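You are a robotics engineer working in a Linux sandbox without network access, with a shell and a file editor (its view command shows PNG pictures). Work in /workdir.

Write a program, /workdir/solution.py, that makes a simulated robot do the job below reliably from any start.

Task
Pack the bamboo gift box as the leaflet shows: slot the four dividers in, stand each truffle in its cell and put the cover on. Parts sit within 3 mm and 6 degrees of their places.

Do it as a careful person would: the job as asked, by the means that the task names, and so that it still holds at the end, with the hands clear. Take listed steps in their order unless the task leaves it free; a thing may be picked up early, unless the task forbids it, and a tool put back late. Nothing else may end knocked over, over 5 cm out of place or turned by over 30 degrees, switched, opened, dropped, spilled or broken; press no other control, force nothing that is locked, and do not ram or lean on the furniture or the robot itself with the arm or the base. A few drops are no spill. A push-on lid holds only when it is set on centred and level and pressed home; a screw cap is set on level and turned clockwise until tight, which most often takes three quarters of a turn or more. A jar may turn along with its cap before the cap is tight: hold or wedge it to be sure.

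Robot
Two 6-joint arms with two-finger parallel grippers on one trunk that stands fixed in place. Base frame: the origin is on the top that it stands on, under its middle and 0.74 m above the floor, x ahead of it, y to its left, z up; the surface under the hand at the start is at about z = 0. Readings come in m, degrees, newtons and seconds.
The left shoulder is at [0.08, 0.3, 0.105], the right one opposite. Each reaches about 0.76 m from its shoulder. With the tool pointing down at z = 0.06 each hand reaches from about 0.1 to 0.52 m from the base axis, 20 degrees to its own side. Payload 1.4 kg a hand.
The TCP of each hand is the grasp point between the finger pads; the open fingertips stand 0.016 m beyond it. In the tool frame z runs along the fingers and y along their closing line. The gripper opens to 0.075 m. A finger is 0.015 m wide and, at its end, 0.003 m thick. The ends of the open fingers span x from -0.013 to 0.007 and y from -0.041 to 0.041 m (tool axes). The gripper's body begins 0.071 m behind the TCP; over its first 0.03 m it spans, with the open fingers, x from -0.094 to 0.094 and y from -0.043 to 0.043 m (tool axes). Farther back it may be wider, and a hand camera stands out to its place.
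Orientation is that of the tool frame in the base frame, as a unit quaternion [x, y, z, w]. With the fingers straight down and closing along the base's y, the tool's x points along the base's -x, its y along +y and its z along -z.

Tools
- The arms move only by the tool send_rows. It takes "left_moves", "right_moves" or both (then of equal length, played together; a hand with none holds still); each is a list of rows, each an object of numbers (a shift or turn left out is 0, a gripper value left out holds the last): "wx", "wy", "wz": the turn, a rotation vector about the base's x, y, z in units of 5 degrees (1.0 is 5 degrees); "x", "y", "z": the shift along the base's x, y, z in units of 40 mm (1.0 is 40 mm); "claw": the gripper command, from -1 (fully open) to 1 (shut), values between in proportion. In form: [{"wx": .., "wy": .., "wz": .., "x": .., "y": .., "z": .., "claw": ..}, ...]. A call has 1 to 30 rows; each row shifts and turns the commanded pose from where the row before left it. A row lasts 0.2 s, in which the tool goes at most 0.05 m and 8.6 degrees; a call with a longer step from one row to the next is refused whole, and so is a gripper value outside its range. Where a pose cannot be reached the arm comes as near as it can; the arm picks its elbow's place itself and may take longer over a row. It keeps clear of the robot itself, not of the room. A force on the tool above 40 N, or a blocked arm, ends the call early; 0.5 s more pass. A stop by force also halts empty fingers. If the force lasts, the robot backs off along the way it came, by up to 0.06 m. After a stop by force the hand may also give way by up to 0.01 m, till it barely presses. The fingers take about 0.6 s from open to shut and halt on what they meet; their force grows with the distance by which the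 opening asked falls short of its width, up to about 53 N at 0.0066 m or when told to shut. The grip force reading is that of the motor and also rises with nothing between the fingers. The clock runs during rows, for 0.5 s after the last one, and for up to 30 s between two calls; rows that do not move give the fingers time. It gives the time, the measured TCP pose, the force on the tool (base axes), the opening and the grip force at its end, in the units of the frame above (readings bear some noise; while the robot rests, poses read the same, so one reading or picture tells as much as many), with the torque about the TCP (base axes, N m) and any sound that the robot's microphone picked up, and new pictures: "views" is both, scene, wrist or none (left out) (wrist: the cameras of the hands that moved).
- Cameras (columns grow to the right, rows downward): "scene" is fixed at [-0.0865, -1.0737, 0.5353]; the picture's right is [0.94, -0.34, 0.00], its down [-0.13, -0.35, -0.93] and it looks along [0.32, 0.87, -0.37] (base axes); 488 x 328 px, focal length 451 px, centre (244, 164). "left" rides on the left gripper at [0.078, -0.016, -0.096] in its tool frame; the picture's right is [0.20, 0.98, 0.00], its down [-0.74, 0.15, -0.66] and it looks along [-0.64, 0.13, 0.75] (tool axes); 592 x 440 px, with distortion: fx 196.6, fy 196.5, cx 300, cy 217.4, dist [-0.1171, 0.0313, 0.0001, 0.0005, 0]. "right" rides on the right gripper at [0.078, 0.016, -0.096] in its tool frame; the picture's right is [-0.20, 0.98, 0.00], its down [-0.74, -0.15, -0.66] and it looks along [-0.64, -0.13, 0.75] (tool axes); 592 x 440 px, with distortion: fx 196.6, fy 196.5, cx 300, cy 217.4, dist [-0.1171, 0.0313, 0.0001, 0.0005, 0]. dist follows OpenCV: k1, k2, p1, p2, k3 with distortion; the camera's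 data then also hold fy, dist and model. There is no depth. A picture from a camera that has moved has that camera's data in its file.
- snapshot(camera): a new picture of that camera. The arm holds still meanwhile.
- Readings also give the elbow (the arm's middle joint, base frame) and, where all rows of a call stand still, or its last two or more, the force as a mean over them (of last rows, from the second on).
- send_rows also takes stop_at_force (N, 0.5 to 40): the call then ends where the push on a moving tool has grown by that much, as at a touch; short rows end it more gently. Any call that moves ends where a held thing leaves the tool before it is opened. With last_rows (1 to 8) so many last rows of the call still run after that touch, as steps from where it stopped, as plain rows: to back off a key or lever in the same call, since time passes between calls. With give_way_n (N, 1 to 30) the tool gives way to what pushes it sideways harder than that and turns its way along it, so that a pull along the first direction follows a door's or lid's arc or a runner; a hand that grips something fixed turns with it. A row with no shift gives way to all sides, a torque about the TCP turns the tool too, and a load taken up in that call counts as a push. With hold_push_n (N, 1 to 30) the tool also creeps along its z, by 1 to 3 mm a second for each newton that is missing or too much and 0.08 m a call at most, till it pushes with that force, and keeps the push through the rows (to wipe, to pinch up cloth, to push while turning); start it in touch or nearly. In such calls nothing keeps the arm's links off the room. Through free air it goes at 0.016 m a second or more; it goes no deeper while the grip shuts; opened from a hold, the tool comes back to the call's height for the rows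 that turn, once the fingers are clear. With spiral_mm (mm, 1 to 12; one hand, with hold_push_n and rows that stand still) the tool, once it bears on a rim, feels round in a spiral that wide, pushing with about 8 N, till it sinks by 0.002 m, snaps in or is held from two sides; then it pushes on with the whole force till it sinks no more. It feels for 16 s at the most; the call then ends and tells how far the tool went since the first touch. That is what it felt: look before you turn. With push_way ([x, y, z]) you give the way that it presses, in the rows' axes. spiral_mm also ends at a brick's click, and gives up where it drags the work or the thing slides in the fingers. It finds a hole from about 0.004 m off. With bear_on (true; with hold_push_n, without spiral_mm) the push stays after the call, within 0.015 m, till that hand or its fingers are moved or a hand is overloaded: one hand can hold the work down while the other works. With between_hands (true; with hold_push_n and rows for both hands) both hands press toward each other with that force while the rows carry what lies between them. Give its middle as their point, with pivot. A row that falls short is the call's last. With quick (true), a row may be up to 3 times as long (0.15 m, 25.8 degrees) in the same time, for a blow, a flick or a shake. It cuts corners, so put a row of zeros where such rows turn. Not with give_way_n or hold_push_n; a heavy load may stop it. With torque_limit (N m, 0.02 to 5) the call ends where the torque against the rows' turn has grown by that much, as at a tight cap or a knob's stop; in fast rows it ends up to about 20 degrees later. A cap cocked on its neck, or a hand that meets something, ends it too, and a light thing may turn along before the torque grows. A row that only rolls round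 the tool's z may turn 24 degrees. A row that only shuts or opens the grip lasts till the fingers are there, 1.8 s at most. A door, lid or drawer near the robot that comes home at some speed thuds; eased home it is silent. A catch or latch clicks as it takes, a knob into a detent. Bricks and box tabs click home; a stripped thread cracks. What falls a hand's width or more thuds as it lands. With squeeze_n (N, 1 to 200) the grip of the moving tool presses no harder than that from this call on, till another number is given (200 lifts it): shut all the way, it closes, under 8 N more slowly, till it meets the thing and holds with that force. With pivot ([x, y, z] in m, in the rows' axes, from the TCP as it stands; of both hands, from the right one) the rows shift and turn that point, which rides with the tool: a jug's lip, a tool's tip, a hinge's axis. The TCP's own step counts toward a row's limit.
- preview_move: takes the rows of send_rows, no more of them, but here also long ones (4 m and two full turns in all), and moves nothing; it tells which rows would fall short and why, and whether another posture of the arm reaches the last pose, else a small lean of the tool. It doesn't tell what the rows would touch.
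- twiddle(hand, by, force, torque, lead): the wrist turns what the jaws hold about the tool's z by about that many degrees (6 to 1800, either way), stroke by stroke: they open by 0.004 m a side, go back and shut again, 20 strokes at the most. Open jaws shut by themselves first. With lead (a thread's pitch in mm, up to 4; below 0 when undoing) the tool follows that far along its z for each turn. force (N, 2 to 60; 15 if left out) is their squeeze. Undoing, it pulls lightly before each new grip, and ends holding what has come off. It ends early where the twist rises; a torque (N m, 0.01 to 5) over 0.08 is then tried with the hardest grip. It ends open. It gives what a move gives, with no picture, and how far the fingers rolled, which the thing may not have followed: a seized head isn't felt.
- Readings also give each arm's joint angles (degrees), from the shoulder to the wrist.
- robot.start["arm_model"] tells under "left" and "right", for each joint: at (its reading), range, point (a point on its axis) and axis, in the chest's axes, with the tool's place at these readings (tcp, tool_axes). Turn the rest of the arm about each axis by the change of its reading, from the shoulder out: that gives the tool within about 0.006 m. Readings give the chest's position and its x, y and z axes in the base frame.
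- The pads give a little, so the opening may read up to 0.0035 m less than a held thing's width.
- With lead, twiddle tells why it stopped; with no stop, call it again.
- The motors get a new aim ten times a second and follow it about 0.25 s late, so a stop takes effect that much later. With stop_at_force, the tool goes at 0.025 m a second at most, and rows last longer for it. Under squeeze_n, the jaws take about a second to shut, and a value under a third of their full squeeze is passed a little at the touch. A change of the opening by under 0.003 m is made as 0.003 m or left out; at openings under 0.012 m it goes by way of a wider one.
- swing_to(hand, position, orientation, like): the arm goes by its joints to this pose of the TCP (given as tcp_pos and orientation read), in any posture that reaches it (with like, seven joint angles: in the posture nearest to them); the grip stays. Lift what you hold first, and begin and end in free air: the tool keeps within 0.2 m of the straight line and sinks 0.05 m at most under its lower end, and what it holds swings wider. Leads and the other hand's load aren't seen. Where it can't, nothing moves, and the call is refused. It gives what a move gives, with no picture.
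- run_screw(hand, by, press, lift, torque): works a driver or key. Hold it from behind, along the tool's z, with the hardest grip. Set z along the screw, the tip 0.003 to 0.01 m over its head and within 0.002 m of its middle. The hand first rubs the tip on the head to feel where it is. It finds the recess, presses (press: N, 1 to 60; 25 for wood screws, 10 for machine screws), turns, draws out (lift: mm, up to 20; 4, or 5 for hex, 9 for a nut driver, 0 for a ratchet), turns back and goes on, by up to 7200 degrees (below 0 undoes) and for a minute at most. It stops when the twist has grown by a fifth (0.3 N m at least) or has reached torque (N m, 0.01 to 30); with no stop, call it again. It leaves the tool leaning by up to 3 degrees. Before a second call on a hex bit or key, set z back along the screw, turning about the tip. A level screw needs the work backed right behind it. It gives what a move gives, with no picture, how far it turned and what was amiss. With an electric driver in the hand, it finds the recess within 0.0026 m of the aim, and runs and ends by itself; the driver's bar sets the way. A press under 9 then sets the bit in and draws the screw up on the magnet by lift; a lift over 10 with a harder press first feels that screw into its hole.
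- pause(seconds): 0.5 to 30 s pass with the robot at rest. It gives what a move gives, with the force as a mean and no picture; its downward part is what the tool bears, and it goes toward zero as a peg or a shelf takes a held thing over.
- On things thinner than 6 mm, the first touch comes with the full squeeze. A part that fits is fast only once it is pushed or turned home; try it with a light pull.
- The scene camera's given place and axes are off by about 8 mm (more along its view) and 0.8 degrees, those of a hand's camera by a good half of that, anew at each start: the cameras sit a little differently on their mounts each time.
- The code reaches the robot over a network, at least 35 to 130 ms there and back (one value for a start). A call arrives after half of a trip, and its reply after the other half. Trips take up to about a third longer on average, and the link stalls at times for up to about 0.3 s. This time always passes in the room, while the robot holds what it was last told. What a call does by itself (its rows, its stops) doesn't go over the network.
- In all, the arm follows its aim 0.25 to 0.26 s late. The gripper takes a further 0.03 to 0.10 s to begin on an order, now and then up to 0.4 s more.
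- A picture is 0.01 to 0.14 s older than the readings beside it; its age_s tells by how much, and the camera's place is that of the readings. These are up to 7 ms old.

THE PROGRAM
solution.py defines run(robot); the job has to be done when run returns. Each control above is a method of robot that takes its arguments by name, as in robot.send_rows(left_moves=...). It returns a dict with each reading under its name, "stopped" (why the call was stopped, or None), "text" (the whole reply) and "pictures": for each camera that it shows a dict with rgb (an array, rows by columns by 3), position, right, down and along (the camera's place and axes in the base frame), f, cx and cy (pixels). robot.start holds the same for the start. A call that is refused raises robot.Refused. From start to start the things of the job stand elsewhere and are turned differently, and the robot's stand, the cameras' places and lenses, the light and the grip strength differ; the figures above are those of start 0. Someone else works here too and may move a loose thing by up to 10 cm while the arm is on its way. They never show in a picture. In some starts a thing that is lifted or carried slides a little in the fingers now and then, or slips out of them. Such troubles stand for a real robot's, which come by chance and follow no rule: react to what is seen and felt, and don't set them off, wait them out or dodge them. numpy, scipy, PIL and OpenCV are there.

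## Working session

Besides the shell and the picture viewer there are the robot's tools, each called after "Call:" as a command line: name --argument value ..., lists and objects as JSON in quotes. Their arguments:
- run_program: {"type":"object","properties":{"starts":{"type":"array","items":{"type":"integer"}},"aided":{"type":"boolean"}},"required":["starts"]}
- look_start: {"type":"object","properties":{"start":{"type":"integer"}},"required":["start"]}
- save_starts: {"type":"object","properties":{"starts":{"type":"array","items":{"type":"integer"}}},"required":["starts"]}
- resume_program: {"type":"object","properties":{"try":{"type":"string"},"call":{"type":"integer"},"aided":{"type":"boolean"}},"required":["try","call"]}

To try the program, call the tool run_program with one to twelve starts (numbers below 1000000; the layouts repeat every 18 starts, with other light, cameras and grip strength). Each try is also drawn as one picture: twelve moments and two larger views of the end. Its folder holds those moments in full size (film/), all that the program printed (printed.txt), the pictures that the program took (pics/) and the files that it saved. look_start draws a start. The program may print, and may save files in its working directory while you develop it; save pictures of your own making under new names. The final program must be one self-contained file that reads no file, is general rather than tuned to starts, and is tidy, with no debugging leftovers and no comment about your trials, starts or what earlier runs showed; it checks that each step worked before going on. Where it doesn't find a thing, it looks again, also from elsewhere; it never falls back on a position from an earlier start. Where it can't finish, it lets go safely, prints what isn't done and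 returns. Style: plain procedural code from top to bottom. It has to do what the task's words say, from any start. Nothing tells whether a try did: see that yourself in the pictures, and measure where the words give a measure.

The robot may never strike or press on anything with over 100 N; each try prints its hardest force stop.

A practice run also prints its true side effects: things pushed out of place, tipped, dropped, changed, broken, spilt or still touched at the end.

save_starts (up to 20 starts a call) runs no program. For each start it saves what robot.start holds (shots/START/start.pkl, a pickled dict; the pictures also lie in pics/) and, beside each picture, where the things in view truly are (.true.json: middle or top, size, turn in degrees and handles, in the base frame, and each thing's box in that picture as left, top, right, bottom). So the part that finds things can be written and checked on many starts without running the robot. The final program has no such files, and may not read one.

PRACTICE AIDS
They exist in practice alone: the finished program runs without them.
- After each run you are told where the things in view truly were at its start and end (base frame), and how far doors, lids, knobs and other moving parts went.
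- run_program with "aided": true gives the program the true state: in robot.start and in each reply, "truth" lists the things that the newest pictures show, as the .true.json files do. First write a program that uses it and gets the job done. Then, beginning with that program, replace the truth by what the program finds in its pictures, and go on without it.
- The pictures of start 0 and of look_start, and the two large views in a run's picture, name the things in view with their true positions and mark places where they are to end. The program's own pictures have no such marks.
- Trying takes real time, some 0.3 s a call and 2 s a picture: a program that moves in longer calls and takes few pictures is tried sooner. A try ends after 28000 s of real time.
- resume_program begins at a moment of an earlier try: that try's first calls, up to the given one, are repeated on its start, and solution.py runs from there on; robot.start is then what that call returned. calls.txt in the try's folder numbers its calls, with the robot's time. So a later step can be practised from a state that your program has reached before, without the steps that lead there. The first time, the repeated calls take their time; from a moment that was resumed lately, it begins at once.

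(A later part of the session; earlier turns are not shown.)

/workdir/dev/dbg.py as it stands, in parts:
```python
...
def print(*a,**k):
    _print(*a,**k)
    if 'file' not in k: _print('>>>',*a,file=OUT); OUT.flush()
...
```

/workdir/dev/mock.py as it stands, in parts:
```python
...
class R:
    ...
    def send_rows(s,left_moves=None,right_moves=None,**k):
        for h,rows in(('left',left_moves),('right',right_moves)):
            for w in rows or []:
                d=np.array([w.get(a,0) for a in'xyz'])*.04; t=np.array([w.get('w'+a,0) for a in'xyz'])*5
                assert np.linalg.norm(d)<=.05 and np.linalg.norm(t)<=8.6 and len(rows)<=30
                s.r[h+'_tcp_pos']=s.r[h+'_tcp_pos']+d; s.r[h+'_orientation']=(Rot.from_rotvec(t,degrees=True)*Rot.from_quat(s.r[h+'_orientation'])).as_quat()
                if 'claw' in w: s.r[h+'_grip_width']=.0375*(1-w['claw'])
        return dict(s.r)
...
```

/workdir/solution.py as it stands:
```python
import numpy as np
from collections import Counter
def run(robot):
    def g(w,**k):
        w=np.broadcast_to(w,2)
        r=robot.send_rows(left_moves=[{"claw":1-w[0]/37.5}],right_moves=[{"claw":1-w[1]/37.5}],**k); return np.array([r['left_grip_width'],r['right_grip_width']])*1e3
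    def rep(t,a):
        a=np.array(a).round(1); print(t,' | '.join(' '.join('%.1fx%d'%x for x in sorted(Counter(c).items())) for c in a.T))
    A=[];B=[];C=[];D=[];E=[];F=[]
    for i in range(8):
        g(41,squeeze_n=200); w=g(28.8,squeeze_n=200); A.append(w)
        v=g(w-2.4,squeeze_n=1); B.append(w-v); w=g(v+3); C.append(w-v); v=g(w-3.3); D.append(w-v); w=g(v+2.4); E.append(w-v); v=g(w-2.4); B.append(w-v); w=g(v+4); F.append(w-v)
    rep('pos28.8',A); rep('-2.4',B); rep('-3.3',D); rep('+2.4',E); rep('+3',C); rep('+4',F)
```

Call:
run_program --starts '[0,1,2,3,4,6,7,8,12,22]' --aided true

```text
start 0: the program ran to its end; ended at 69 s after 64 calls; force stops 0; side effects: none; picture: runs/036_start0/film.png
truly, at the start (base frame, m): bamboo gift box middle [0.339, 0.043, 0.013], turned -87.0 degrees; notched divider middle [0.166, 0.251, 0.021], turned -73.0 degrees; notched divider middle [0.2, 0.262, 0.021], turned -73.0 degrees; notched divider middle [0.234, 0.273, 0.021], turned -73.0 degrees; notched divider middle [0.269, 0.283, 0.021], turned -73.0 degrees; dark chocolate truffle middle [0.204, -0.243, 0.017], turned -31.0 degrees; dark chocolate truffle middle [0.464, -0.185, 0.014], turned 113.0 degrees; dark chocolate truffle middle [0.234, -0.354, 0.014], turned -91.0 degrees; dark chocolate truffle middle [0.335, -0.145, 0.02], turned 39.0 degrees; white chocolate truffle middle [0.479, 0.048, 0.014], turned 141.0 degrees; white chocolate truffle middle [0.128, 0.104, 0.014], turned 115.0 degrees; white chocolate truffle middle [0.465, -0.251, 0.014], turned -39.0 degrees; white chocolate truffle middle [0.491, -0.315, 0.014], turned 110.0 degrees; pink chocolate truffle middle [0.075, -0.068, 0.014], turned -19.0 degrees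; clear box cover middle [0.594, 0.335, 0.03], turned 100.0 degrees; slate board middle [0.315, -0.168, 0.003], turned -95.0 degrees
truly, at the end (base frame, m): bamboo gift box middle [0.339, 0.043, 0.013], turned -87.0 degrees; notched divider middle [0.166, 0.251, 0.021], turned -73.0 degrees; notched divider middle [0.2, 0.262, 0.021], turned -73.0 degrees; notched divider middle [0.234, 0.273, 0.021], turned -73.0 degrees; notched divider middle [0.269, 0.283, 0.021], turned -73.0 degrees; dark chocolate truffle middle [0.204, -0.243, 0.017], turned -31.0 degrees; dark chocolate truffle middle [0.464, -0.185, 0.014], turned 113.0 degrees; dark chocolate truffle middle [0.234, -0.354, 0.014], turned -91.0 degrees; dark chocolate truffle middle [0.335, -0.145, 0.02], turned 39.0 degrees; white chocolate truffle middle [0.479, 0.048, 0.014], turned 141.0 degrees; white chocolate truffle middle [0.128, 0.104, 0.014], turned 115.0 degrees; white chocolate truffle middle [0.465, -0.251, 0.014], turned -39.0 degrees; white chocolate truffle middle [0.491, -0.315, 0.014], turned 110.0 degrees; pink chocolate truffle middle [0.075, -0.068, 0.014], turned -19.0 degrees; clear box cover middle [0.594, 0.335, 0.03], turned 100.0 degrees; slate board middle [0.315, -0.168, 0.003], turned -95.0 degrees
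pos28.8 28.9x8 | 28.9x8
-2.4 2.7x1 3.1x4 3.7x4 3.8x7 | 2.7x1 2.8x2 3.1x3 3.7x5 3.8x5
-3.3 3.1x1 3.7x3 3.8x4 | 2.7x2 3.1x1 3.7x2 3.8x3
+2.4 2.1x1 2.7x3 2.8x4 | 2.1x1 2.7x4 2.8x3
+3 2.7x4 3.1x4 | 2.7x5 3.1x3
+4 3.7x1 3.8x7 | 3.7x1 3.8x7

start 1: the program ran to its end; ended at 72 s after 64 calls; force stops 0; side effects: none; picture: runs/036_start1/film.png
truly, at the start (base frame, m): bamboo gift box middle [0.219, -0.056, 0.013], turned -92.0 degrees; notched divider middle [0.155, 0.186, 0.021], turned -95.0 degrees; notched divider middle [0.191, 0.183, 0.021], turned -95.0 degrees; notched divider middle [0.227, 0.179, 0.021], turned -95.0 degrees; notched divider middle [0.262, 0.176, 0.021], turned -95.0 degrees; dark chocolate truffle middle [0.171, -0.232, 0.014], turned -12.0 degrees; dark chocolate truffle middle [0.376, -0.084, 0.014], turned 92.0 degrees; dark chocolate truffle middle [0.462, -0.107, 0.014], turned 56.0 degrees; white chocolate truffle middle [0.399, 0.003, 0.014], turned -58.0 degrees; white chocolate truffle middle [0.397, -0.223, 0.02], turned -114.0 degrees; white chocolate truffle middle [0.432, -0.416, 0.014], turned -113.0 degrees; white chocolate truffle middle [0.491, -0.244, 0.014], turned 83.0 degrees; pink chocolate truffle middle [0.362, -0.301, 0.02], turned -130.0 degrees; clear box cover middle [0.496, 0.253, 0.03], turned 103.0 degrees; slate board middle [0.333, -0.27, 0.003], turned -90.0 degrees; divider stand middle [0.209, 0.181, 0.01], turned -95.0 degrees
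truly, at the end (base frame, m): bamboo gift box middle [0.219, -0.056, 0.013], turned -92.0 degrees; notched divider middle [0.155, 0.186, 0.021], turned -95.0 degrees; notched divider middle [0.191, 0.183, 0.021], turned -95.0 degrees; notched divider middle [0.227, 0.179, 0.021], turned -95.0 degrees; notched divider middle [0.262, 0.176, 0.021], turned -95.0 degrees; dark chocolate truffle middle [0.171, -0.232, 0.014], turned -12.0 degrees; dark chocolate truffle middle [0.376, -0.084, 0.014], turned 92.0 degrees; dark chocolate truffle middle [0.462, -0.107, 0.014], turned 56.0 degrees; white chocolate truffle middle [0.399, 0.003, 0.014], turned -58.0 degrees; white chocolate truffle middle [0.397, -0.223, 0.02], turned -114.0 degrees; white chocolate truffle middle [0.432, -0.416, 0.014], turned -113.0 degrees; white chocolate truffle middle [0.491, -0.244, 0.014], turned 83.0 degrees; pink chocolate truffle middle [0.362, -0.301, 0.02], turned -130.0 degrees; clear box cover middle [0.496, 0.253, 0.03], turned 103.0 degrees; slate board middle [0.333, -0.27, 0.003], turned -90.0 degrees; divider stand middle [0.209, 0.181, 0.01], turned -95.0 degrees
pos28.8 28.9x8 | 28.9x8
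-2.4 2.7x2 2.8x1 3.1x2 3.7x6 3.8x5 | 2.7x2 2.8x1 3.1x4 3.7x4 3.8x5
-3.3 2.7x3 3.7x2 3.8x3 | 2.7x2 3.1x2 3.7x2 3.8x2
+2.4 2.7x5 2.8x3 | 2.1x2 2.7x4 2.8x2
+3 2.7x6 3.1x2 | 2.7x4 3.1x4
+4 3.7x2 3.8x6 | 3.7x2 3.8x6

start 2: the program ran to its end; ended at 68 s after 64 calls; force stops 0; side effects: none; picture: runs/036_start2/film.png
truly, at the start (base frame, m): bamboo gift box middle [0.253, 0.01, 0.013], turned -162.0 degrees; notched divider middle [0.239, 0.218, 0.021], turned -89.0 degrees; notched divider middle [0.275, 0.219, 0.021], turned -89.0 degrees; notched divider middle [0.311, 0.22, 0.021], turned -89.0 degrees; notched divider middle [0.347, 0.221, 0.021], turned -89.0 degrees; dark chocolate truffle middle [0.142, -0.233, 0.014], turned -42.0 degrees; dark chocolate truffle middle [0.334, -0.264, 0.02], turned 66.0 degrees; dark chocolate truffle middle [0.262, -0.326, 0.017], turned 124.0 degrees; dark chocolate truffle middle [0.142, -0.293, 0.014], turned 25.0 degrees; white chocolate truffle middle [0.415, -0.195, 0.02], turned 169.0 degrees; white chocolate truffle middle [0.488, -0.22, 0.014], turned 118.0 degrees; white chocolate truffle middle [0.203, -0.269, 0.014], turned 88.0 degrees; white chocolate truffle middle [0.445, 0.07, 0.014], turned 163.0 degrees; pink chocolate truffle middle [0.44, 0.021, 0.014], turned 107.0 degrees; clear box cover middle [0.567, 0.283, 0.03], turned 81.0 degrees; slate board middle [0.333, -0.22, 0.003], turned -90.0 degrees
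truly, at the end (base frame, m): bamboo gift box middle [0.253, 0.01, 0.013], turned -162.0 degrees; notched divider middle [0.239, 0.218, 0.021], turned -89.0 degrees; notched divider middle [0.275, 0.219, 0.021], turned -89.0 degrees; notched divider middle [0.311, 0.22, 0.021], turned -89.0 degrees; notched divider middle [0.347, 0.221, 0.021], turned -89.0 degrees; dark chocolate truffle middle [0.142, -0.233, 0.014], turned -42.0 degrees; dark chocolate truffle middle [0.334, -0.264, 0.02], turned 66.0 degrees; dark chocolate truffle middle [0.262, -0.326, 0.017], turned 124.0 degrees; dark chocolate truffle middle [0.142, -0.293, 0.014], turned 25.0 degrees; white chocolate truffle middle [0.415, -0.195, 0.02], turned 169.0 degrees; white chocolate truffle middle [0.488, -0.22, 0.014], turned 118.0 degrees; white chocolate truffle middle [0.203, -0.269, 0.014], turned 88.0 degrees; white chocolate truffle middle [0.445, 0.07, 0.014], turned 163.0 degrees; pink chocolate truffle middle [0.44, 0.021, 0.014], turned 107.0 degrees; clear box cover middle [0.567, 0.283, 0.03], turned 81.0 degrees; slate board middle [0.333, -0.22, 0.003], turned -90.0 degrees
pos28.8 29.0x8 | 29.0x8
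-2.4 3.0x2 3.1x2 3.9x1 4.0x7 4.1x4 | 3.0x7 3.1x2 3.9x2 4.0x3 4.1x2
-3.3 3.0x1 3.1x5 4.0x1 4.1x1 | 3.0x2 4.0x4 4.1x2
+2.4 2.9x1 3.0x1 3.1x6 | 2.9x2 3.0x2 3.1x4
+3 3.0x2 3.1x6 | 3.0x6 3.1x2
+4 3.9x1 4.0x3 4.1x4 | 3.9x2 4.0x4 4.1x2

start 3: the program ran to its end; ended at 66 s after 64 calls; force stops 0; side effects: none; picture: runs/036_start3/film.png
truly, at the start (base frame, m): bamboo gift box middle [0.354, -0.019, 0.013], turned -89.0 degrees; notched divider middle [0.231, 0.199, 0.021], turned -98.0 degrees; notched divider middle [0.267, 0.194, 0.021], turned -98.0 degrees; notched divider middle [0.302, 0.189, 0.021], turned -98.0 degrees; notched divider middle [0.338, 0.184, 0.021], turned -98.0 degrees; dark chocolate truffle middle [0.47, -0.234, 0.014], turned 48.0 degrees; dark chocolate truffle middle [0.189, 0.033, 0.014], turned 21.0 degrees; dark chocolate truffle middle [0.328, -0.381, 0.013], turned -160.0 degrees; dark chocolate truffle middle [0.282, -0.313, 0.02], turned 46.0 degrees; white chocolate truffle middle [0.125, 0.029, 0.014], turned -109.0 degrees; white chocolate truffle middle [0.16, -0.295, 0.014], turned 8.0 degrees; white chocolate truffle middle [0.409, -0.409, 0.014], turned 22.0 degrees; white chocolate truffle middle [0.199, -0.142, 0.014], turned 12.0 degrees; pink chocolate truffle middle [0.281, -0.257, 0.02], turned -131.0 degrees; clear box cover middle [0.569, 0.282, 0.03], turned -57.0 degrees; slate board middle [0.333, -0.27, 0.003], turned -90.0 degrees
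truly, at the end (base frame, m): bamboo gift box middle [0.354, -0.019, 0.013], turned -89.0 degrees; notched divider middle [0.231, 0.199, 0.021], turned -98.0 degrees; notched divider middle [0.267, 0.194, 0.021], turned -98.0 degrees; notched divider middle [0.302, 0.189, 0.021], turned -98.0 degrees; notched divider middle [0.338, 0.184, 0.021], turned -98.0 degrees; dark chocolate truffle middle [0.47, -0.234, 0.014], turned 48.0 degrees; dark chocolate truffle middle [0.189, 0.033, 0.014], turned 21.0 degrees; dark chocolate truffle middle [0.328, -0.381, 0.013], turned -160.0 degrees; dark chocolate truffle middle [0.282, -0.313, 0.02], turned 46.0 degrees; white chocolate truffle middle [0.125, 0.029, 0.014], turned -109.0 degrees; white chocolate truffle middle [0.16, -0.295, 0.014], turned 8.0 degrees; white chocolate truffle middle [0.409, -0.409, 0.014], turned 22.0 degrees; white chocolate truffle middle [0.199, -0.142, 0.014], turned 12.0 degrees; pink chocolate truffle middle [0.281, -0.257, 0.02], turned -131.0 degrees; clear box cover middle [0.569, 0.282, 0.03], turned -57.0 degrees; slate board middle [0.333, -0.27, 0.003], turned -90.0 degrees
pos28.8 29.0x8 | 29.0x8
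-2.4 3.0x7 4.0x9 | 3.0x7 4.0x9
-3.3 3.0x3 4.0x5 | 3.0x3 4.0x5
+2.4 3.0x8 | 3.0x8
+3 3.0x8 | 3.0x8
+4 4.0x8 | 4.0x8

start 4: the program ran to its end; ended at 70 s after 64 calls; force stops 0; side effects: none; picture: runs/036_start4/film.png
truly, at the start (base frame, m): bamboo gift box middle [0.323, 0.081, 0.013], turned -89.0 degrees; notched divider middle [0.225, 0.321, 0.021], turned -94.0 degrees; notched divider middle [0.261, 0.319, 0.021], turned -94.0 degrees; notched divider middle [0.297, 0.316, 0.021], turned -94.0 degrees; notched divider middle [0.333, 0.314, 0.021], turned -94.0 degrees; dark chocolate truffle middle [0.461, 0.044, 0.014], turned 67.0 degrees; dark chocolate truffle middle [0.404, -0.067, 0.014], turned -96.0 degrees; dark chocolate truffle middle [0.447, 0.149, 0.014], turned 149.0 degrees; dark chocolate truffle middle [0.159, 0.016, 0.014], turned 40.0 degrees; white chocolate truffle middle [0.213, -0.176, 0.02], turned -133.0 degrees; white chocolate truffle middle [0.309, -0.29, 0.02], turned -139.0 degrees; white chocolate truffle middle [0.343, -0.045, 0.014], turned -93.0 degrees; pink chocolate truffle middle [0.47, -0.021, 0.014], turned -24.0 degrees; clear box cover middle [0.533, 0.431, 0.03], turned 179.0 degrees; divider stand middle [0.279, 0.318, 0.01], turned -94.0 degrees; slate board middle [0.278, -0.215, 0.003], turned -103.0 degrees
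truly, at the end (base frame, m): bamboo gift box middle [0.323, 0.081, 0.013], turned -89.0 degrees; notched divider middle [0.225, 0.321, 0.021], turned -94.0 degrees; notched divider middle [0.261, 0.319, 0.021], turned -94.0 degrees; notched divider middle [0.297, 0.316, 0.021], turned -94.0 degrees; notched divider middle [0.333, 0.314, 0.021], turned -94.0 degrees; dark chocolate truffle middle [0.461, 0.044, 0.014], turned 67.0 degrees; dark chocolate truffle middle [0.404, -0.067, 0.014], turned -96.0 degrees; dark chocolate truffle middle [0.447, 0.149, 0.014], turned 149.0 degrees; dark chocolate truffle middle [0.159, 0.016, 0.014], turned 40.0 degrees; white chocolate truffle middle [0.213, -0.176, 0.02], turned -133.0 degrees; white chocolate truffle middle [0.309, -0.29, 0.02], turned -139.0 degrees; white chocolate truffle middle [0.343, -0.045, 0.014], turned -93.0 degrees; pink chocolate truffle middle [0.47, -0.021, 0.014], turned -24.0 degrees; clear box cover middle [0.533, 0.431, 0.03], turned 179.0 degrees; divider stand middle [0.279, 0.318, 0.01], turned -94.0 degrees; slate board middle [0.278, -0.215, 0.003], turned -103.0 degrees
pos28.8 29.2x8 | 29.2x8
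-2.4 2.9x3 3.2x2 3.3x3 4.0x3 4.4x5 | 2.9x2 3.3x2 4.0x6 4.4x6
-3.3 3.3x2 4.0x3 4.4x3 | 3.3x2 4.0x4 4.4x2
+2.4 -0.7x2 2.2x3 2.9x3 | 2.2x4 2.9x4
+3 3.3x8 | 3.3x8
+4 3.9x2 4.0x6 | 4.0x8

start 6: the program ran to its end; ended at 70 s after 64 calls; force stops 0; side effects: none; picture: runs/036_start6/film.png
truly, at the start (base frame, m): bamboo gift box middle [0.318, 0.065, 0.013], turned -90.0 degrees; notched divider middle [0.243, 0.256, 0.021], turned -91.0 degrees; notched divider middle [0.279, 0.256, 0.021], turned -91.0 degrees; notched divider middle [0.315, 0.256, 0.021], turned -91.0 degrees; notched divider middle [0.351, 0.255, 0.021], turned -91.0 degrees; dark chocolate truffle middle [0.122, 0.138, 0.014], turned 138.0 degrees; dark chocolate truffle middle [0.456, 0.107, 0.014], turned 167.0 degrees; dark chocolate truffle middle [0.487, -0.035, 0.014], turned -88.0 degrees; dark chocolate truffle middle [0.454, 0.03, 0.014], turned -1.0 degrees; white chocolate truffle middle [0.3, -0.216, 0.02], turned 148.0 degrees; white chocolate truffle middle [0.371, -0.278, 0.014], turned 15.0 degrees; white chocolate truffle middle [0.486, -0.137, 0.014], turned 163.0 degrees; white chocolate truffle middle [0.236, -0.165, 0.02], turned -102.0 degrees; pink chocolate truffle middle [0.35, -0.063, 0.02], turned -179.0 degrees; clear box cover middle [0.539, 0.411, 0.03], turned -20.0 degrees; divider stand middle [0.297, 0.256, 0.01], turned -91.0 degrees
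truly, at the end (base frame, m): bamboo gift box middle [0.318, 0.065, 0.013], turned -90.0 degrees; notched divider middle [0.243, 0.256, 0.021], turned -91.0 degrees; notched divider middle [0.279, 0.256, 0.021], turned -91.0 degrees; notched divider middle [0.315, 0.256, 0.021], turned -91.0 degrees; notched divider middle [0.351, 0.255, 0.021], turned -91.0 degrees; dark chocolate truffle middle [0.122, 0.138, 0.014], turned 138.0 degrees; dark chocolate truffle middle [0.456, 0.107, 0.014], turned 167.0 degrees; dark chocolate truffle middle [0.487, -0.035, 0.014], turned -88.0 degrees; dark chocolate truffle middle [0.454, 0.03, 0.014], turned -1.0 degrees; white chocolate truffle middle [0.3, -0.216, 0.02], turned 148.0 degrees; white chocolate truffle middle [0.371, -0.278, 0.014], turned 15.0 degrees; white chocolate truffle middle [0.486, -0.137, 0.014], turned 163.0 degrees; white chocolate truffle middle [0.236, -0.165, 0.02], turned -102.0 degrees; pink chocolate truffle middle [0.35, -0.063, 0.02], turned -179.0 degrees; clear box cover middle [0.539, 0.411, 0.03], turned -20.0 degrees; divider stand middle [0.297, 0.256, 0.01], turned -91.0 degrees
pos28.8 28.3x3 28.6x2 29.1x3 | 28.6x3 29.1x5
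-2.4 2.8x2 3.1x1 3.9x7 4.2x5 4.5x1 | 2.8x5 3.1x4 4.2x6 4.5x1
-3.3 3.0x3 3.1x1 3.9x4 | 3.0x2 3.1x1 3.9x3 4.2x2
+2.4 0.0x3 2.8x4 3.0x1 | 0.0x3 2.8x3 3.1x2
+3 3.0x5 3.1x3 | 3.0x2 3.1x6
+4 3.9x6 4.0x1 4.2x1 | 3.9x5 4.0x1 4.2x2

start 7: the program ran to its end; ended at 78 s after 64 calls; force stops 0; side effects: none; picture: runs/036_start7/film.png
truly, at the start (base frame, m): bamboo gift box middle [0.237, 0.145, 0.013], turned -91.0 degrees; notched divider middle [0.189, 0.39, 0.021], turned -115.0 degrees; notched divider middle [0.222, 0.374, 0.021], turned -115.0 degrees; notched divider middle [0.254, 0.359, 0.021], turned -115.0 degrees; notched divider middle [0.287, 0.344, 0.021], turned -115.0 degrees; dark chocolate truffle middle [0.412, 0.046, 0.014], turned -88.0 degrees; dark chocolate truffle middle [0.1, -0.081, 0.014], turned 89.0 degrees; dark chocolate truffle middle [0.405, -0.183, 0.014], turned 153.0 degrees; dark chocolate truffle middle [0.395, -0.129, 0.014], turned -151.0 degrees; white chocolate truffle middle [0.301, -0.168, 0.02], turned -12.0 degrees; white chocolate truffle middle [0.266, 0.012, 0.014], turned -44.0 degrees; white chocolate truffle middle [0.362, 0.137, 0.014], turned 58.0 degrees; white chocolate truffle middle [0.336, -0.045, 0.02], turned 162.0 degrees; pink chocolate truffle middle [0.223, -0.199, 0.02], turned -158.0 degrees; clear box cover middle [0.459, 0.386, 0.03], turned 156.0 degrees; divider stand middle [0.238, 0.367, 0.01], turned -115.0 degrees
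truly, at the end (base frame, m): bamboo gift box middle [0.237, 0.145, 0.013], turned -91.0 degrees; notched divider middle [0.189, 0.39, 0.021], turned -115.0 degrees; notched divider middle [0.222, 0.374, 0.021], turned -115.0 degrees; notched divider middle [0.254, 0.359, 0.021], turned -115.0 degrees; notched divider middle [0.287, 0.344, 0.021], turned -115.0 degrees; dark chocolate truffle middle [0.412, 0.046, 0.014], turned -88.0 degrees; dark chocolate truffle middle [0.1, -0.081, 0.014], turned 89.0 degrees; dark chocolate truffle middle [0.405, -0.183, 0.014], turned 153.0 degrees; dark chocolate truffle middle [0.395, -0.129, 0.014], turned -151.0 degrees; white chocolate truffle middle [0.301, -0.168, 0.02], turned -12.0 degrees; white chocolate truffle middle [0.266, 0.012, 0.014], turned -44.0 degrees; white chocolate truffle middle [0.362, 0.137, 0.014], turned 58.0 degrees; white chocolate truffle middle [0.336, -0.045, 0.02], turned 162.0 degrees; pink chocolate truffle middle [0.223, -0.199, 0.02], turned -158.0 degrees; clear box cover middle [0.459, 0.386, 0.03], turned 156.0 degrees; divider stand middle [0.238, 0.367, 0.01], turned -115.0 degrees
pos28.8 29.0x8 | 29.0x8
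-2.4 2.9x2 3.1x2 3.9x3 4.0x7 4.1x2 | 2.9x3 3.1x3 3.9x2 4.0x5 4.1x3
-3.3 3.1x2 4.0x1 4.1x5 | 3.1x1 4.0x2 4.1x5
+2.4 2.9x5 3.1x3 | 2.2x1 2.9x5 3.1x2
+3 3.1x8 | 3.1x8
+4 3.9x3 4.0x1 4.1x4 | 3.9x2 4.1x6

start 8: the program ran to its end; ended at 71 s after 64 calls; force stops 0; side effects: none; picture: runs/036_start8/film.png
truly, at the start (base frame, m): bamboo gift box middle [0.324, 0.184, 0.013], turned -93.0 degrees; notched divider middle [0.193, 0.364, 0.021], turned -80.0 degrees; notched divider middle [0.264, 0.377, 0.021], turned -80.0 degrees; notched divider middle [0.299, 0.383, 0.021], turned -80.0 degrees; dark chocolate truffle middle [0.23, -0.032, 0.017], turned -6.0 degrees; dark chocolate truffle middle [0.453, 0.286, 0.014], turned 138.0 degrees; dark chocolate truffle middle [0.493, 0.136, 0.014], turned 154.0 degrees; dark chocolate truffle middle [0.375, -0.234, 0.014], turned -136.0 degrees; white chocolate truffle middle [0.153, 0.128, 0.014], turned 34.0 degrees; white chocolate truffle middle [0.18, 0.051, 0.014], turned -129.0 degrees; white chocolate truffle middle [0.497, -0.072, 0.014], turned -101.0 degrees; white chocolate truffle middle [0.186, -0.131, 0.014], turned -164.0 degrees; pink chocolate truffle middle [0.318, -0.141, 0.02], turned -21.0 degrees; clear box cover middle [0.513, 0.432, 0.03], turned -12.0 degrees; divider stand middle [0.246, 0.373, 0.01], turned -80.0 degrees; slate board middle [0.334, -0.079, 0.003], turned -93.0 degrees
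truly, at the end (base frame, m): bamboo gift box middle [0.324, 0.184, 0.013], turned -93.0 degrees; notched divider middle [0.193, 0.364, 0.021], turned -80.0 degrees; notched divider middle [0.264, 0.377, 0.021], turned -80.0 degrees; notched divider middle [0.299, 0.383, 0.021], turned -80.0 degrees; dark chocolate truffle middle [0.23, -0.032, 0.017], turned -6.0 degrees; dark chocolate truffle middle [0.453, 0.286, 0.014], turned 138.0 degrees; dark chocolate truffle middle [0.493, 0.136, 0.014], turned 154.0 degrees; dark chocolate truffle middle [0.375, -0.234, 0.014], turned -136.0 degrees; white chocolate truffle middle [0.153, 0.128, 0.014], turned 34.0 degrees; white chocolate truffle middle [0.18, 0.051, 0.014], turned -129.0 degrees; white chocolate truffle middle [0.497, -0.072, 0.014], turned -101.0 degrees; white chocolate truffle middle [0.186, -0.131, 0.014], turned -164.0 degrees; pink chocolate truffle middle [0.318, -0.141, 0.02], turned -21.0 degrees; clear box cover middle [0.513, 0.432, 0.03], turned -12.0 degrees; divider stand middle [0.246, 0.373, 0.01], turned -80.0 degrees; slate board middle [0.334, -0.079, 0.003], turned -93.0 degrees
pos28.8 29.0x8 | 29.0x8
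-2.4 3.1x2 3.9x4 4.0x7 4.1x3 | 2.9x2 3.1x5 3.9x1 4.0x3 4.1x5
-3.3 3.1x3 4.0x1 4.1x4 | 4.0x5 4.1x3
+2.4 2.9x4 3.1x4 | 2.9x3 3.1x5
+3 3.1x8 | 3.1x8
+4 3.9x4 4.0x1 4.1x3 | 3.9x1 4.1x7

start 12: the program ran to its end; ended at 71 s after 64 calls; force stops 0; side effects: none; picture: runs/036_start12/film.png
truly, at the start (base frame, m): bamboo gift box middle [0.248, 0.07, 0.013], turned -170.0 degrees; notched divider middle [0.192, 0.301, 0.021], turned -78.0 degrees; notched divider middle [0.228, 0.309, 0.021], turned -78.0 degrees; notched divider middle [0.263, 0.316, 0.021], turned -78.0 degrees; notched divider middle [0.298, 0.323, 0.021], turned -78.0 degrees; dark chocolate truffle middle [0.187, -0.164, 0.014], turned -163.0 degrees; dark chocolate truffle middle [0.394, 0.168, 0.014], turned 41.0 degrees; dark chocolate truffle middle [0.309, -0.305, 0.014], turned -18.0 degrees; dark chocolate truffle middle [0.467, -0.075, 0.014], turned -68.0 degrees; white chocolate truffle middle [0.335, -0.367, 0.014], turned 82.0 degrees; white chocolate truffle middle [0.468, -0.126, 0.014], turned 82.0 degrees; white chocolate truffle middle [0.438, 0.081, 0.014], turned 125.0 degrees; white chocolate truffle middle [0.17, -0.082, 0.014], turned 127.0 degrees; pink chocolate truffle middle [0.339, -0.198, 0.02], turned -156.0 degrees; clear box cover middle [0.573, 0.37, 0.03], turned 131.0 degrees; divider stand middle [0.245, 0.312, 0.01], turned -78.0 degrees
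truly, at the end (base frame, m): bamboo gift box middle [0.248, 0.07, 0.013], turned -170.0 degrees; notched divider middle [0.192, 0.301, 0.021], turned -78.0 degrees; notched divider middle [0.228, 0.309, 0.021], turned -78.0 degrees; notched divider middle [0.263, 0.316, 0.021], turned -78.0 degrees; notched divider middle [0.298, 0.323, 0.021], turned -78.0 degrees; dark chocolate truffle middle [0.187, -0.164, 0.014], turned -163.0 degrees; dark chocolate truffle middle [0.394, 0.168, 0.014], turned 41.0 degrees; dark chocolate truffle middle [0.309, -0.305, 0.014], turned -18.0 degrees; dark chocolate truffle middle [0.467, -0.075, 0.014], turned -68.0 degrees; white chocolate truffle middle [0.335, -0.367, 0.014], turned 82.0 degrees; white chocolate truffle middle [0.468, -0.126, 0.014], turned 82.0 degrees; white chocolate truffle middle [0.438, 0.081, 0.014], turned 125.0 degrees; white chocolate truffle middle [0.17, -0.082, 0.014], turned 127.0 degrees; pink chocolate truffle middle [0.339, -0.198, 0.02], turned -156.0 degrees; clear box cover middle [0.573, 0.37, 0.03], turned 131.0 degrees; divider stand middle [0.245, 0.312, 0.01], turned -78.0 degrees
pos28.8 29.1x8 | 29.1x8
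-2.4 2.8x1 3.1x6 4.0x9 | 2.8x4 3.1x5 4.0x5 4.1x2
-3.3 2.8x2 3.1x1 4.0x5 | 2.8x1 4.0x7
+2.4 2.8x6 3.1x2 | 2.8x5 3.1x3
+3 2.8x3 3.1x5 | 2.8x4 3.1x4
+4 4.0x8 | 4.0x6 4.1x2

start 22: the program ran to its end; ended at 70 s after 64 calls; force stops 0; side effects: none; picture: runs/036_start22/film.png
truly, at the start (base frame, m): bamboo gift box middle [0.323, 0.081, 0.013], turned -89.0 degrees; notched divider middle [0.225, 0.321, 0.021], turned -94.0 degrees; notched divider middle [0.261, 0.319, 0.021], turned -94.0 degrees; notched divider middle [0.297, 0.316, 0.021], turned -94.0 degrees; notched divider middle [0.333, 0.314, 0.021], turned -94.0 degrees; dark chocolate truffle middle [0.461, 0.044, 0.014], turned 67.0 degrees; dark chocolate truffle middle [0.404, -0.067, 0.014], turned -96.0 degrees; dark chocolate truffle middle [0.447, 0.149, 0.014], turned 149.0 degrees; dark chocolate truffle middle [0.159, 0.016, 0.014], turned 40.0 degrees; white chocolate truffle middle [0.213, -0.176, 0.02], turned -133.0 degrees; white chocolate truffle middle [0.309, -0.29, 0.02], turned -139.0 degrees; white chocolate truffle middle [0.343, -0.045, 0.014], turned -93.0 degrees; white chocolate truffle middle [0.217, -0.237, 0.02], turned 77.0 degrees; pink chocolate truffle middle [0.47, -0.021, 0.014], turned -24.0 degrees; clear box cover middle [0.533, 0.431, 0.03], turned 179.0 degrees; divider stand middle [0.279, 0.318, 0.01], turned -94.0 degrees
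truly, at the end (base frame, m): bamboo gift box middle [0.323, 0.081, 0.013], turned -89.0 degrees; notched divider middle [0.225, 0.321, 0.021], turned -94.0 degrees; notched divider middle [0.261, 0.319, 0.021], turned -94.0 degrees; notched divider middle [0.297, 0.316, 0.021], turned -94.0 degrees; notched divider middle [0.333, 0.314, 0.021], turned -94.0 degrees; dark chocolate truffle middle [0.461, 0.044, 0.014], turned 67.0 degrees; dark chocolate truffle middle [0.404, -0.067, 0.014], turned -96.0 degrees; dark chocolate truffle middle [0.447, 0.149, 0.014], turned 149.0 degrees; dark chocolate truffle middle [0.159, 0.016, 0.014], turned 40.0 degrees; white chocolate truffle middle [0.213, -0.176, 0.02], turned -133.0 degrees; white chocolate truffle middle [0.309, -0.29, 0.02], turned -139.0 degrees; white chocolate truffle middle [0.343, -0.045, 0.014], turned -93.0 degrees; white chocolate truffle middle [0.217, -0.237, 0.02], turned 77.0 degrees; pink chocolate truffle middle [0.47, -0.021, 0.014], turned -24.0 degrees; clear box cover middle [0.533, 0.431, 0.03], turned 179.0 degrees; divider stand middle [0.279, 0.318, 0.01], turned -94.0 degrees
pos28.8 28.9x8 | 28.9x8
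-2.4 2.8x2 3.1x2 3.9x12 | 2.7x1 2.8x5 3.1x1 3.9x9
-3.3 3.9x8 | 2.8x1 3.1x1 3.9x6
+2.4 2.7x6 3.1x2 | 2.7x3 2.8x1 3.1x4
+3 2.8x2 3.1x6 | 2.8x4 3.1x4
+4 3.9x8 | 3.9x8
```

```bash
cd /workdir; cat > dev/e10.py <<'E'
import numpy as np
def run(robot):
    h='right'; S={}; rng=np.random.default_rng(1)
    def g(w,**k):
        r=robot.send_rows(**{h+'_moves':[{"claw":1-w/37.5}]},**k); S['w'],S['f']=r[h+'_grip_width']*1e3,r[h+'_gripper_force']
    out=[]; s=1
    for i in range(150):
        g(33+rng.random()*3)
        if i%4==3: robot.send_rows(**{h+'_moves':[{"y":s*(0.1 if i>3 else 0.05)}]}); s=-s
        g(29,squeeze_n=200); limit=28.4
        for n in range(40):
            if S['w']<limit: g(S['w']+3)
            else:
                g(S['w']-2.7,squeeze_n=1)
                if S['f']>1.5 or S['w']<22: break
                limit=min(limit,S['w']+2.5)
        out.append('%.1f/%.1f/%d'%(S['w'],S['f'],n+1))
        if S['w']<22: break
    print(len(out),*out); g(41)
E
cp dev/e10.py solution.py
```

```text
(no output)
```

Call:
resume_program --try "029_start3" --call 385

```text
start 3: the program ran to its end; ended at 1292 s after 866 calls; force stops 0; side effects: none; picture: runs/037_start3/film.png
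truly, at the start (base frame, m): bamboo gift box middle [0.354, -0.019, 0.013], turned -89.0 degrees; notched divider middle [0.231, 0.199, 0.021], turned -98.0 degrees; notched divider middle [0.267, 0.194, 0.021], turned -98.0 degrees; notched divider middle [0.302, 0.189, 0.021], turned -98.0 degrees; notched divider middle [0.338, 0.184, 0.021], turned -98.0 degrees; dark chocolate truffle middle [0.47, -0.234, 0.014], turned 48.0 degrees; dark chocolate truffle middle [0.189, 0.033, 0.014], turned 21.0 degrees; dark chocolate truffle middle [0.328, -0.381, 0.013], turned -160.0 degrees; dark chocolate truffle middle [0.282, -0.313, 0.02], turned 46.0 degrees; white chocolate truffle middle [0.125, 0.029, 0.014], turned -109.0 degrees; white chocolate truffle middle [0.16, -0.295, 0.014], turned 8.0 degrees; white chocolate truffle middle [0.409, -0.409, 0.014], turned 22.0 degrees; white chocolate truffle middle [0.199, -0.142, 0.014], turned 12.0 degrees; pink chocolate truffle middle [0.281, -0.257, 0.02], turned -131.0 degrees; clear box cover middle [0.569, 0.282, 0.03], turned -57.0 degrees; slate board middle [0.333, -0.27, 0.003], turned -90.0 degrees
truly, at the end (base frame, m): bamboo gift box middle [0.353, -0.018, 0.013], turned -89.0 degrees; notched divider middle [0.352, 0.007, 0.017], turned 1.0 degrees; notched divider middle [0.353, -0.042, 0.017], turned 1.0 degrees; notched divider middle [0.377, -0.017, 0.017], turned -89.0 degrees; notched divider middle [0.328, -0.018, 0.017], turned -89.0 degrees; dark chocolate truffle middle [0.47, -0.234, 0.014], turned 48.0 degrees; dark chocolate truffle middle [0.189, 0.033, 0.014], turned 21.0 degrees; dark chocolate truffle middle [0.307, -0.067, 0.022], turned -16.0 degrees; dark chocolate truffle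 middle [0.279, -0.313, 0.02], turned 45.0 degrees; white chocolate truffle middle [0.125, 0.029, 0.014], turned -109.0 degrees; white chocolate truffle middle [0.16, -0.295, 0.014], turned 8.0 degrees; white chocolate truffle middle [0.303, -0.018, 0.022], turned 129.0 degrees; white chocolate truffle middle [0.199, -0.142, 0.014], turned 12.0 degrees; pink chocolate truffle middle [0.281, -0.257, 0.02], turned -131.0 degrees; clear box cover middle [0.569, 0.282, 0.03], turned -57.0 degrees; slate board middle [0.333, -0.27, 0.003], turned -90.0 degrees
150 24.8/2.0/5 25.0/2.2/1 24.8/2.7/3 25.0/2.1/5 24.8/1.8/7 25.0/1.7/1 24.8/2.6/3 25.0/1.8/1 25.3/1.7/3 24.8/2.0/3 24.8/2.6/5 24.5/2.8/3 25.0/2.0/1 25.3/1.9/1 24.8/2.4/5 24.5/3.1/3 24.5/2.8/3 25.3/1.6/7 24.8/2.1/5 25.0/1.6/1 24.8/2.6/3 24.8/2.8/9 25.0/1.6/1 24.8/3.1/3 25.0/2.3/1 25.3/1.6/1 24.8/2.7/3 24.5/3.1/5 25.0/1.8/1 25.0/1.8/3 24.8/2.0/5 25.0/2.0/1 24.8/1.8/5 24.8/2.7/5 25.0/1.7/1 24.8/2.3/3 24.5/2.3/3 24.5/2.5/11 24.5/2.8/11 25.0/2.1/3 24.5/2.9/3 25.0/1.6/1 24.8/2.1/7 25.0/1.6/1 24.8/2.6/3 24.8/2.8/7 25.0/1.6/1 24.8/2.5/3 25.0/1.9/1 24.5/2.5/3 25.0/1.6/3 24.8/2.4/3 25.0/1.7/1 24.8/2.6/3 24.5/3.0/3 24.5/2.1/7 25.0/1.6/1 24.5/2.5/3 25.0/1.9/1 24.5/2.1/3 25.0/1.9/3 24.8/2.5/3 25.0/1.9/1 24.8/2.5/3 24.5/2.7/3 25.0/1.7/5 24.8/2.6/3 24.5/2.5/9 24.5/3.5/5 25.0/2.1/3 24.5/2.3/5 25.0/2.1/1 24.5/2.8/3 24.5/3.0/3 24.5/3.3/7 24.5/2.9/5 25.0/2.6/3 24.8/1.7/5 24.5/2.4/3 24.5/3.3/3 25.0/2.1/3 24.5/2.2/3 24.5/2.5/7 25.0/1.8/1 24.8/3.0/3 25.3/1.6/5 24.8/2.6/3 25.0/1.9/1 24.8/2.6/3 25.0/1.6/7 24.8/2.5/3 24.8/3.0/5 25.0/1.7/1 24.5/2.3/3 24.5/3.0/3 25.0/1.6/5 24.5/2.6/3 24.5/3.2/3 24.5/3.1/7 24.5/3.1/11 25.0/1.9/1 24.8/2.0/7 25.0/1.8/11 24.8/2.3/7 25.0/1.8/1 24.8/2.6/3 25.0/1.7/1 24.8/1.9/5 25.0/1.8/1 24.8/1.7/3 25.0/1.8/1 24.8/3.0/3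 24.8/2.3/5 24.5/2.7/3 25.0/1.6/3 24.5/2.9/5 25.0/1.6/1 24.8/2.9/5 24.8/2.4/7 24.8/2.6/9 25.0/1.6/1 24.5/2.6/3 25.0/2.2/1 24.8/2.5/3 25.0/2.0/1 24.8/2.4/3 25.0/1.6/1 24.5/2.5/3 25.0/1.6/3 24.8/2.2/5 25.0/1.7/5 24.8/2.2/5 24.5/2.7/3 25.0/1.7/1 24.5/2.3/3 24.5/2.2/3 25.0/2.3/3 24.8/2.5/5 25.0/1.6/1 24.8/2.2/3 25.0/2.3/1 24.8/2.2/5 24.8/1.6/7 24.5/2.5/5 25.0/1.9/1 24.8/2.2/5 25.0/1.8/1 24.8/2.7/3 25.0/1.7/1 24.8/2.8/3
```

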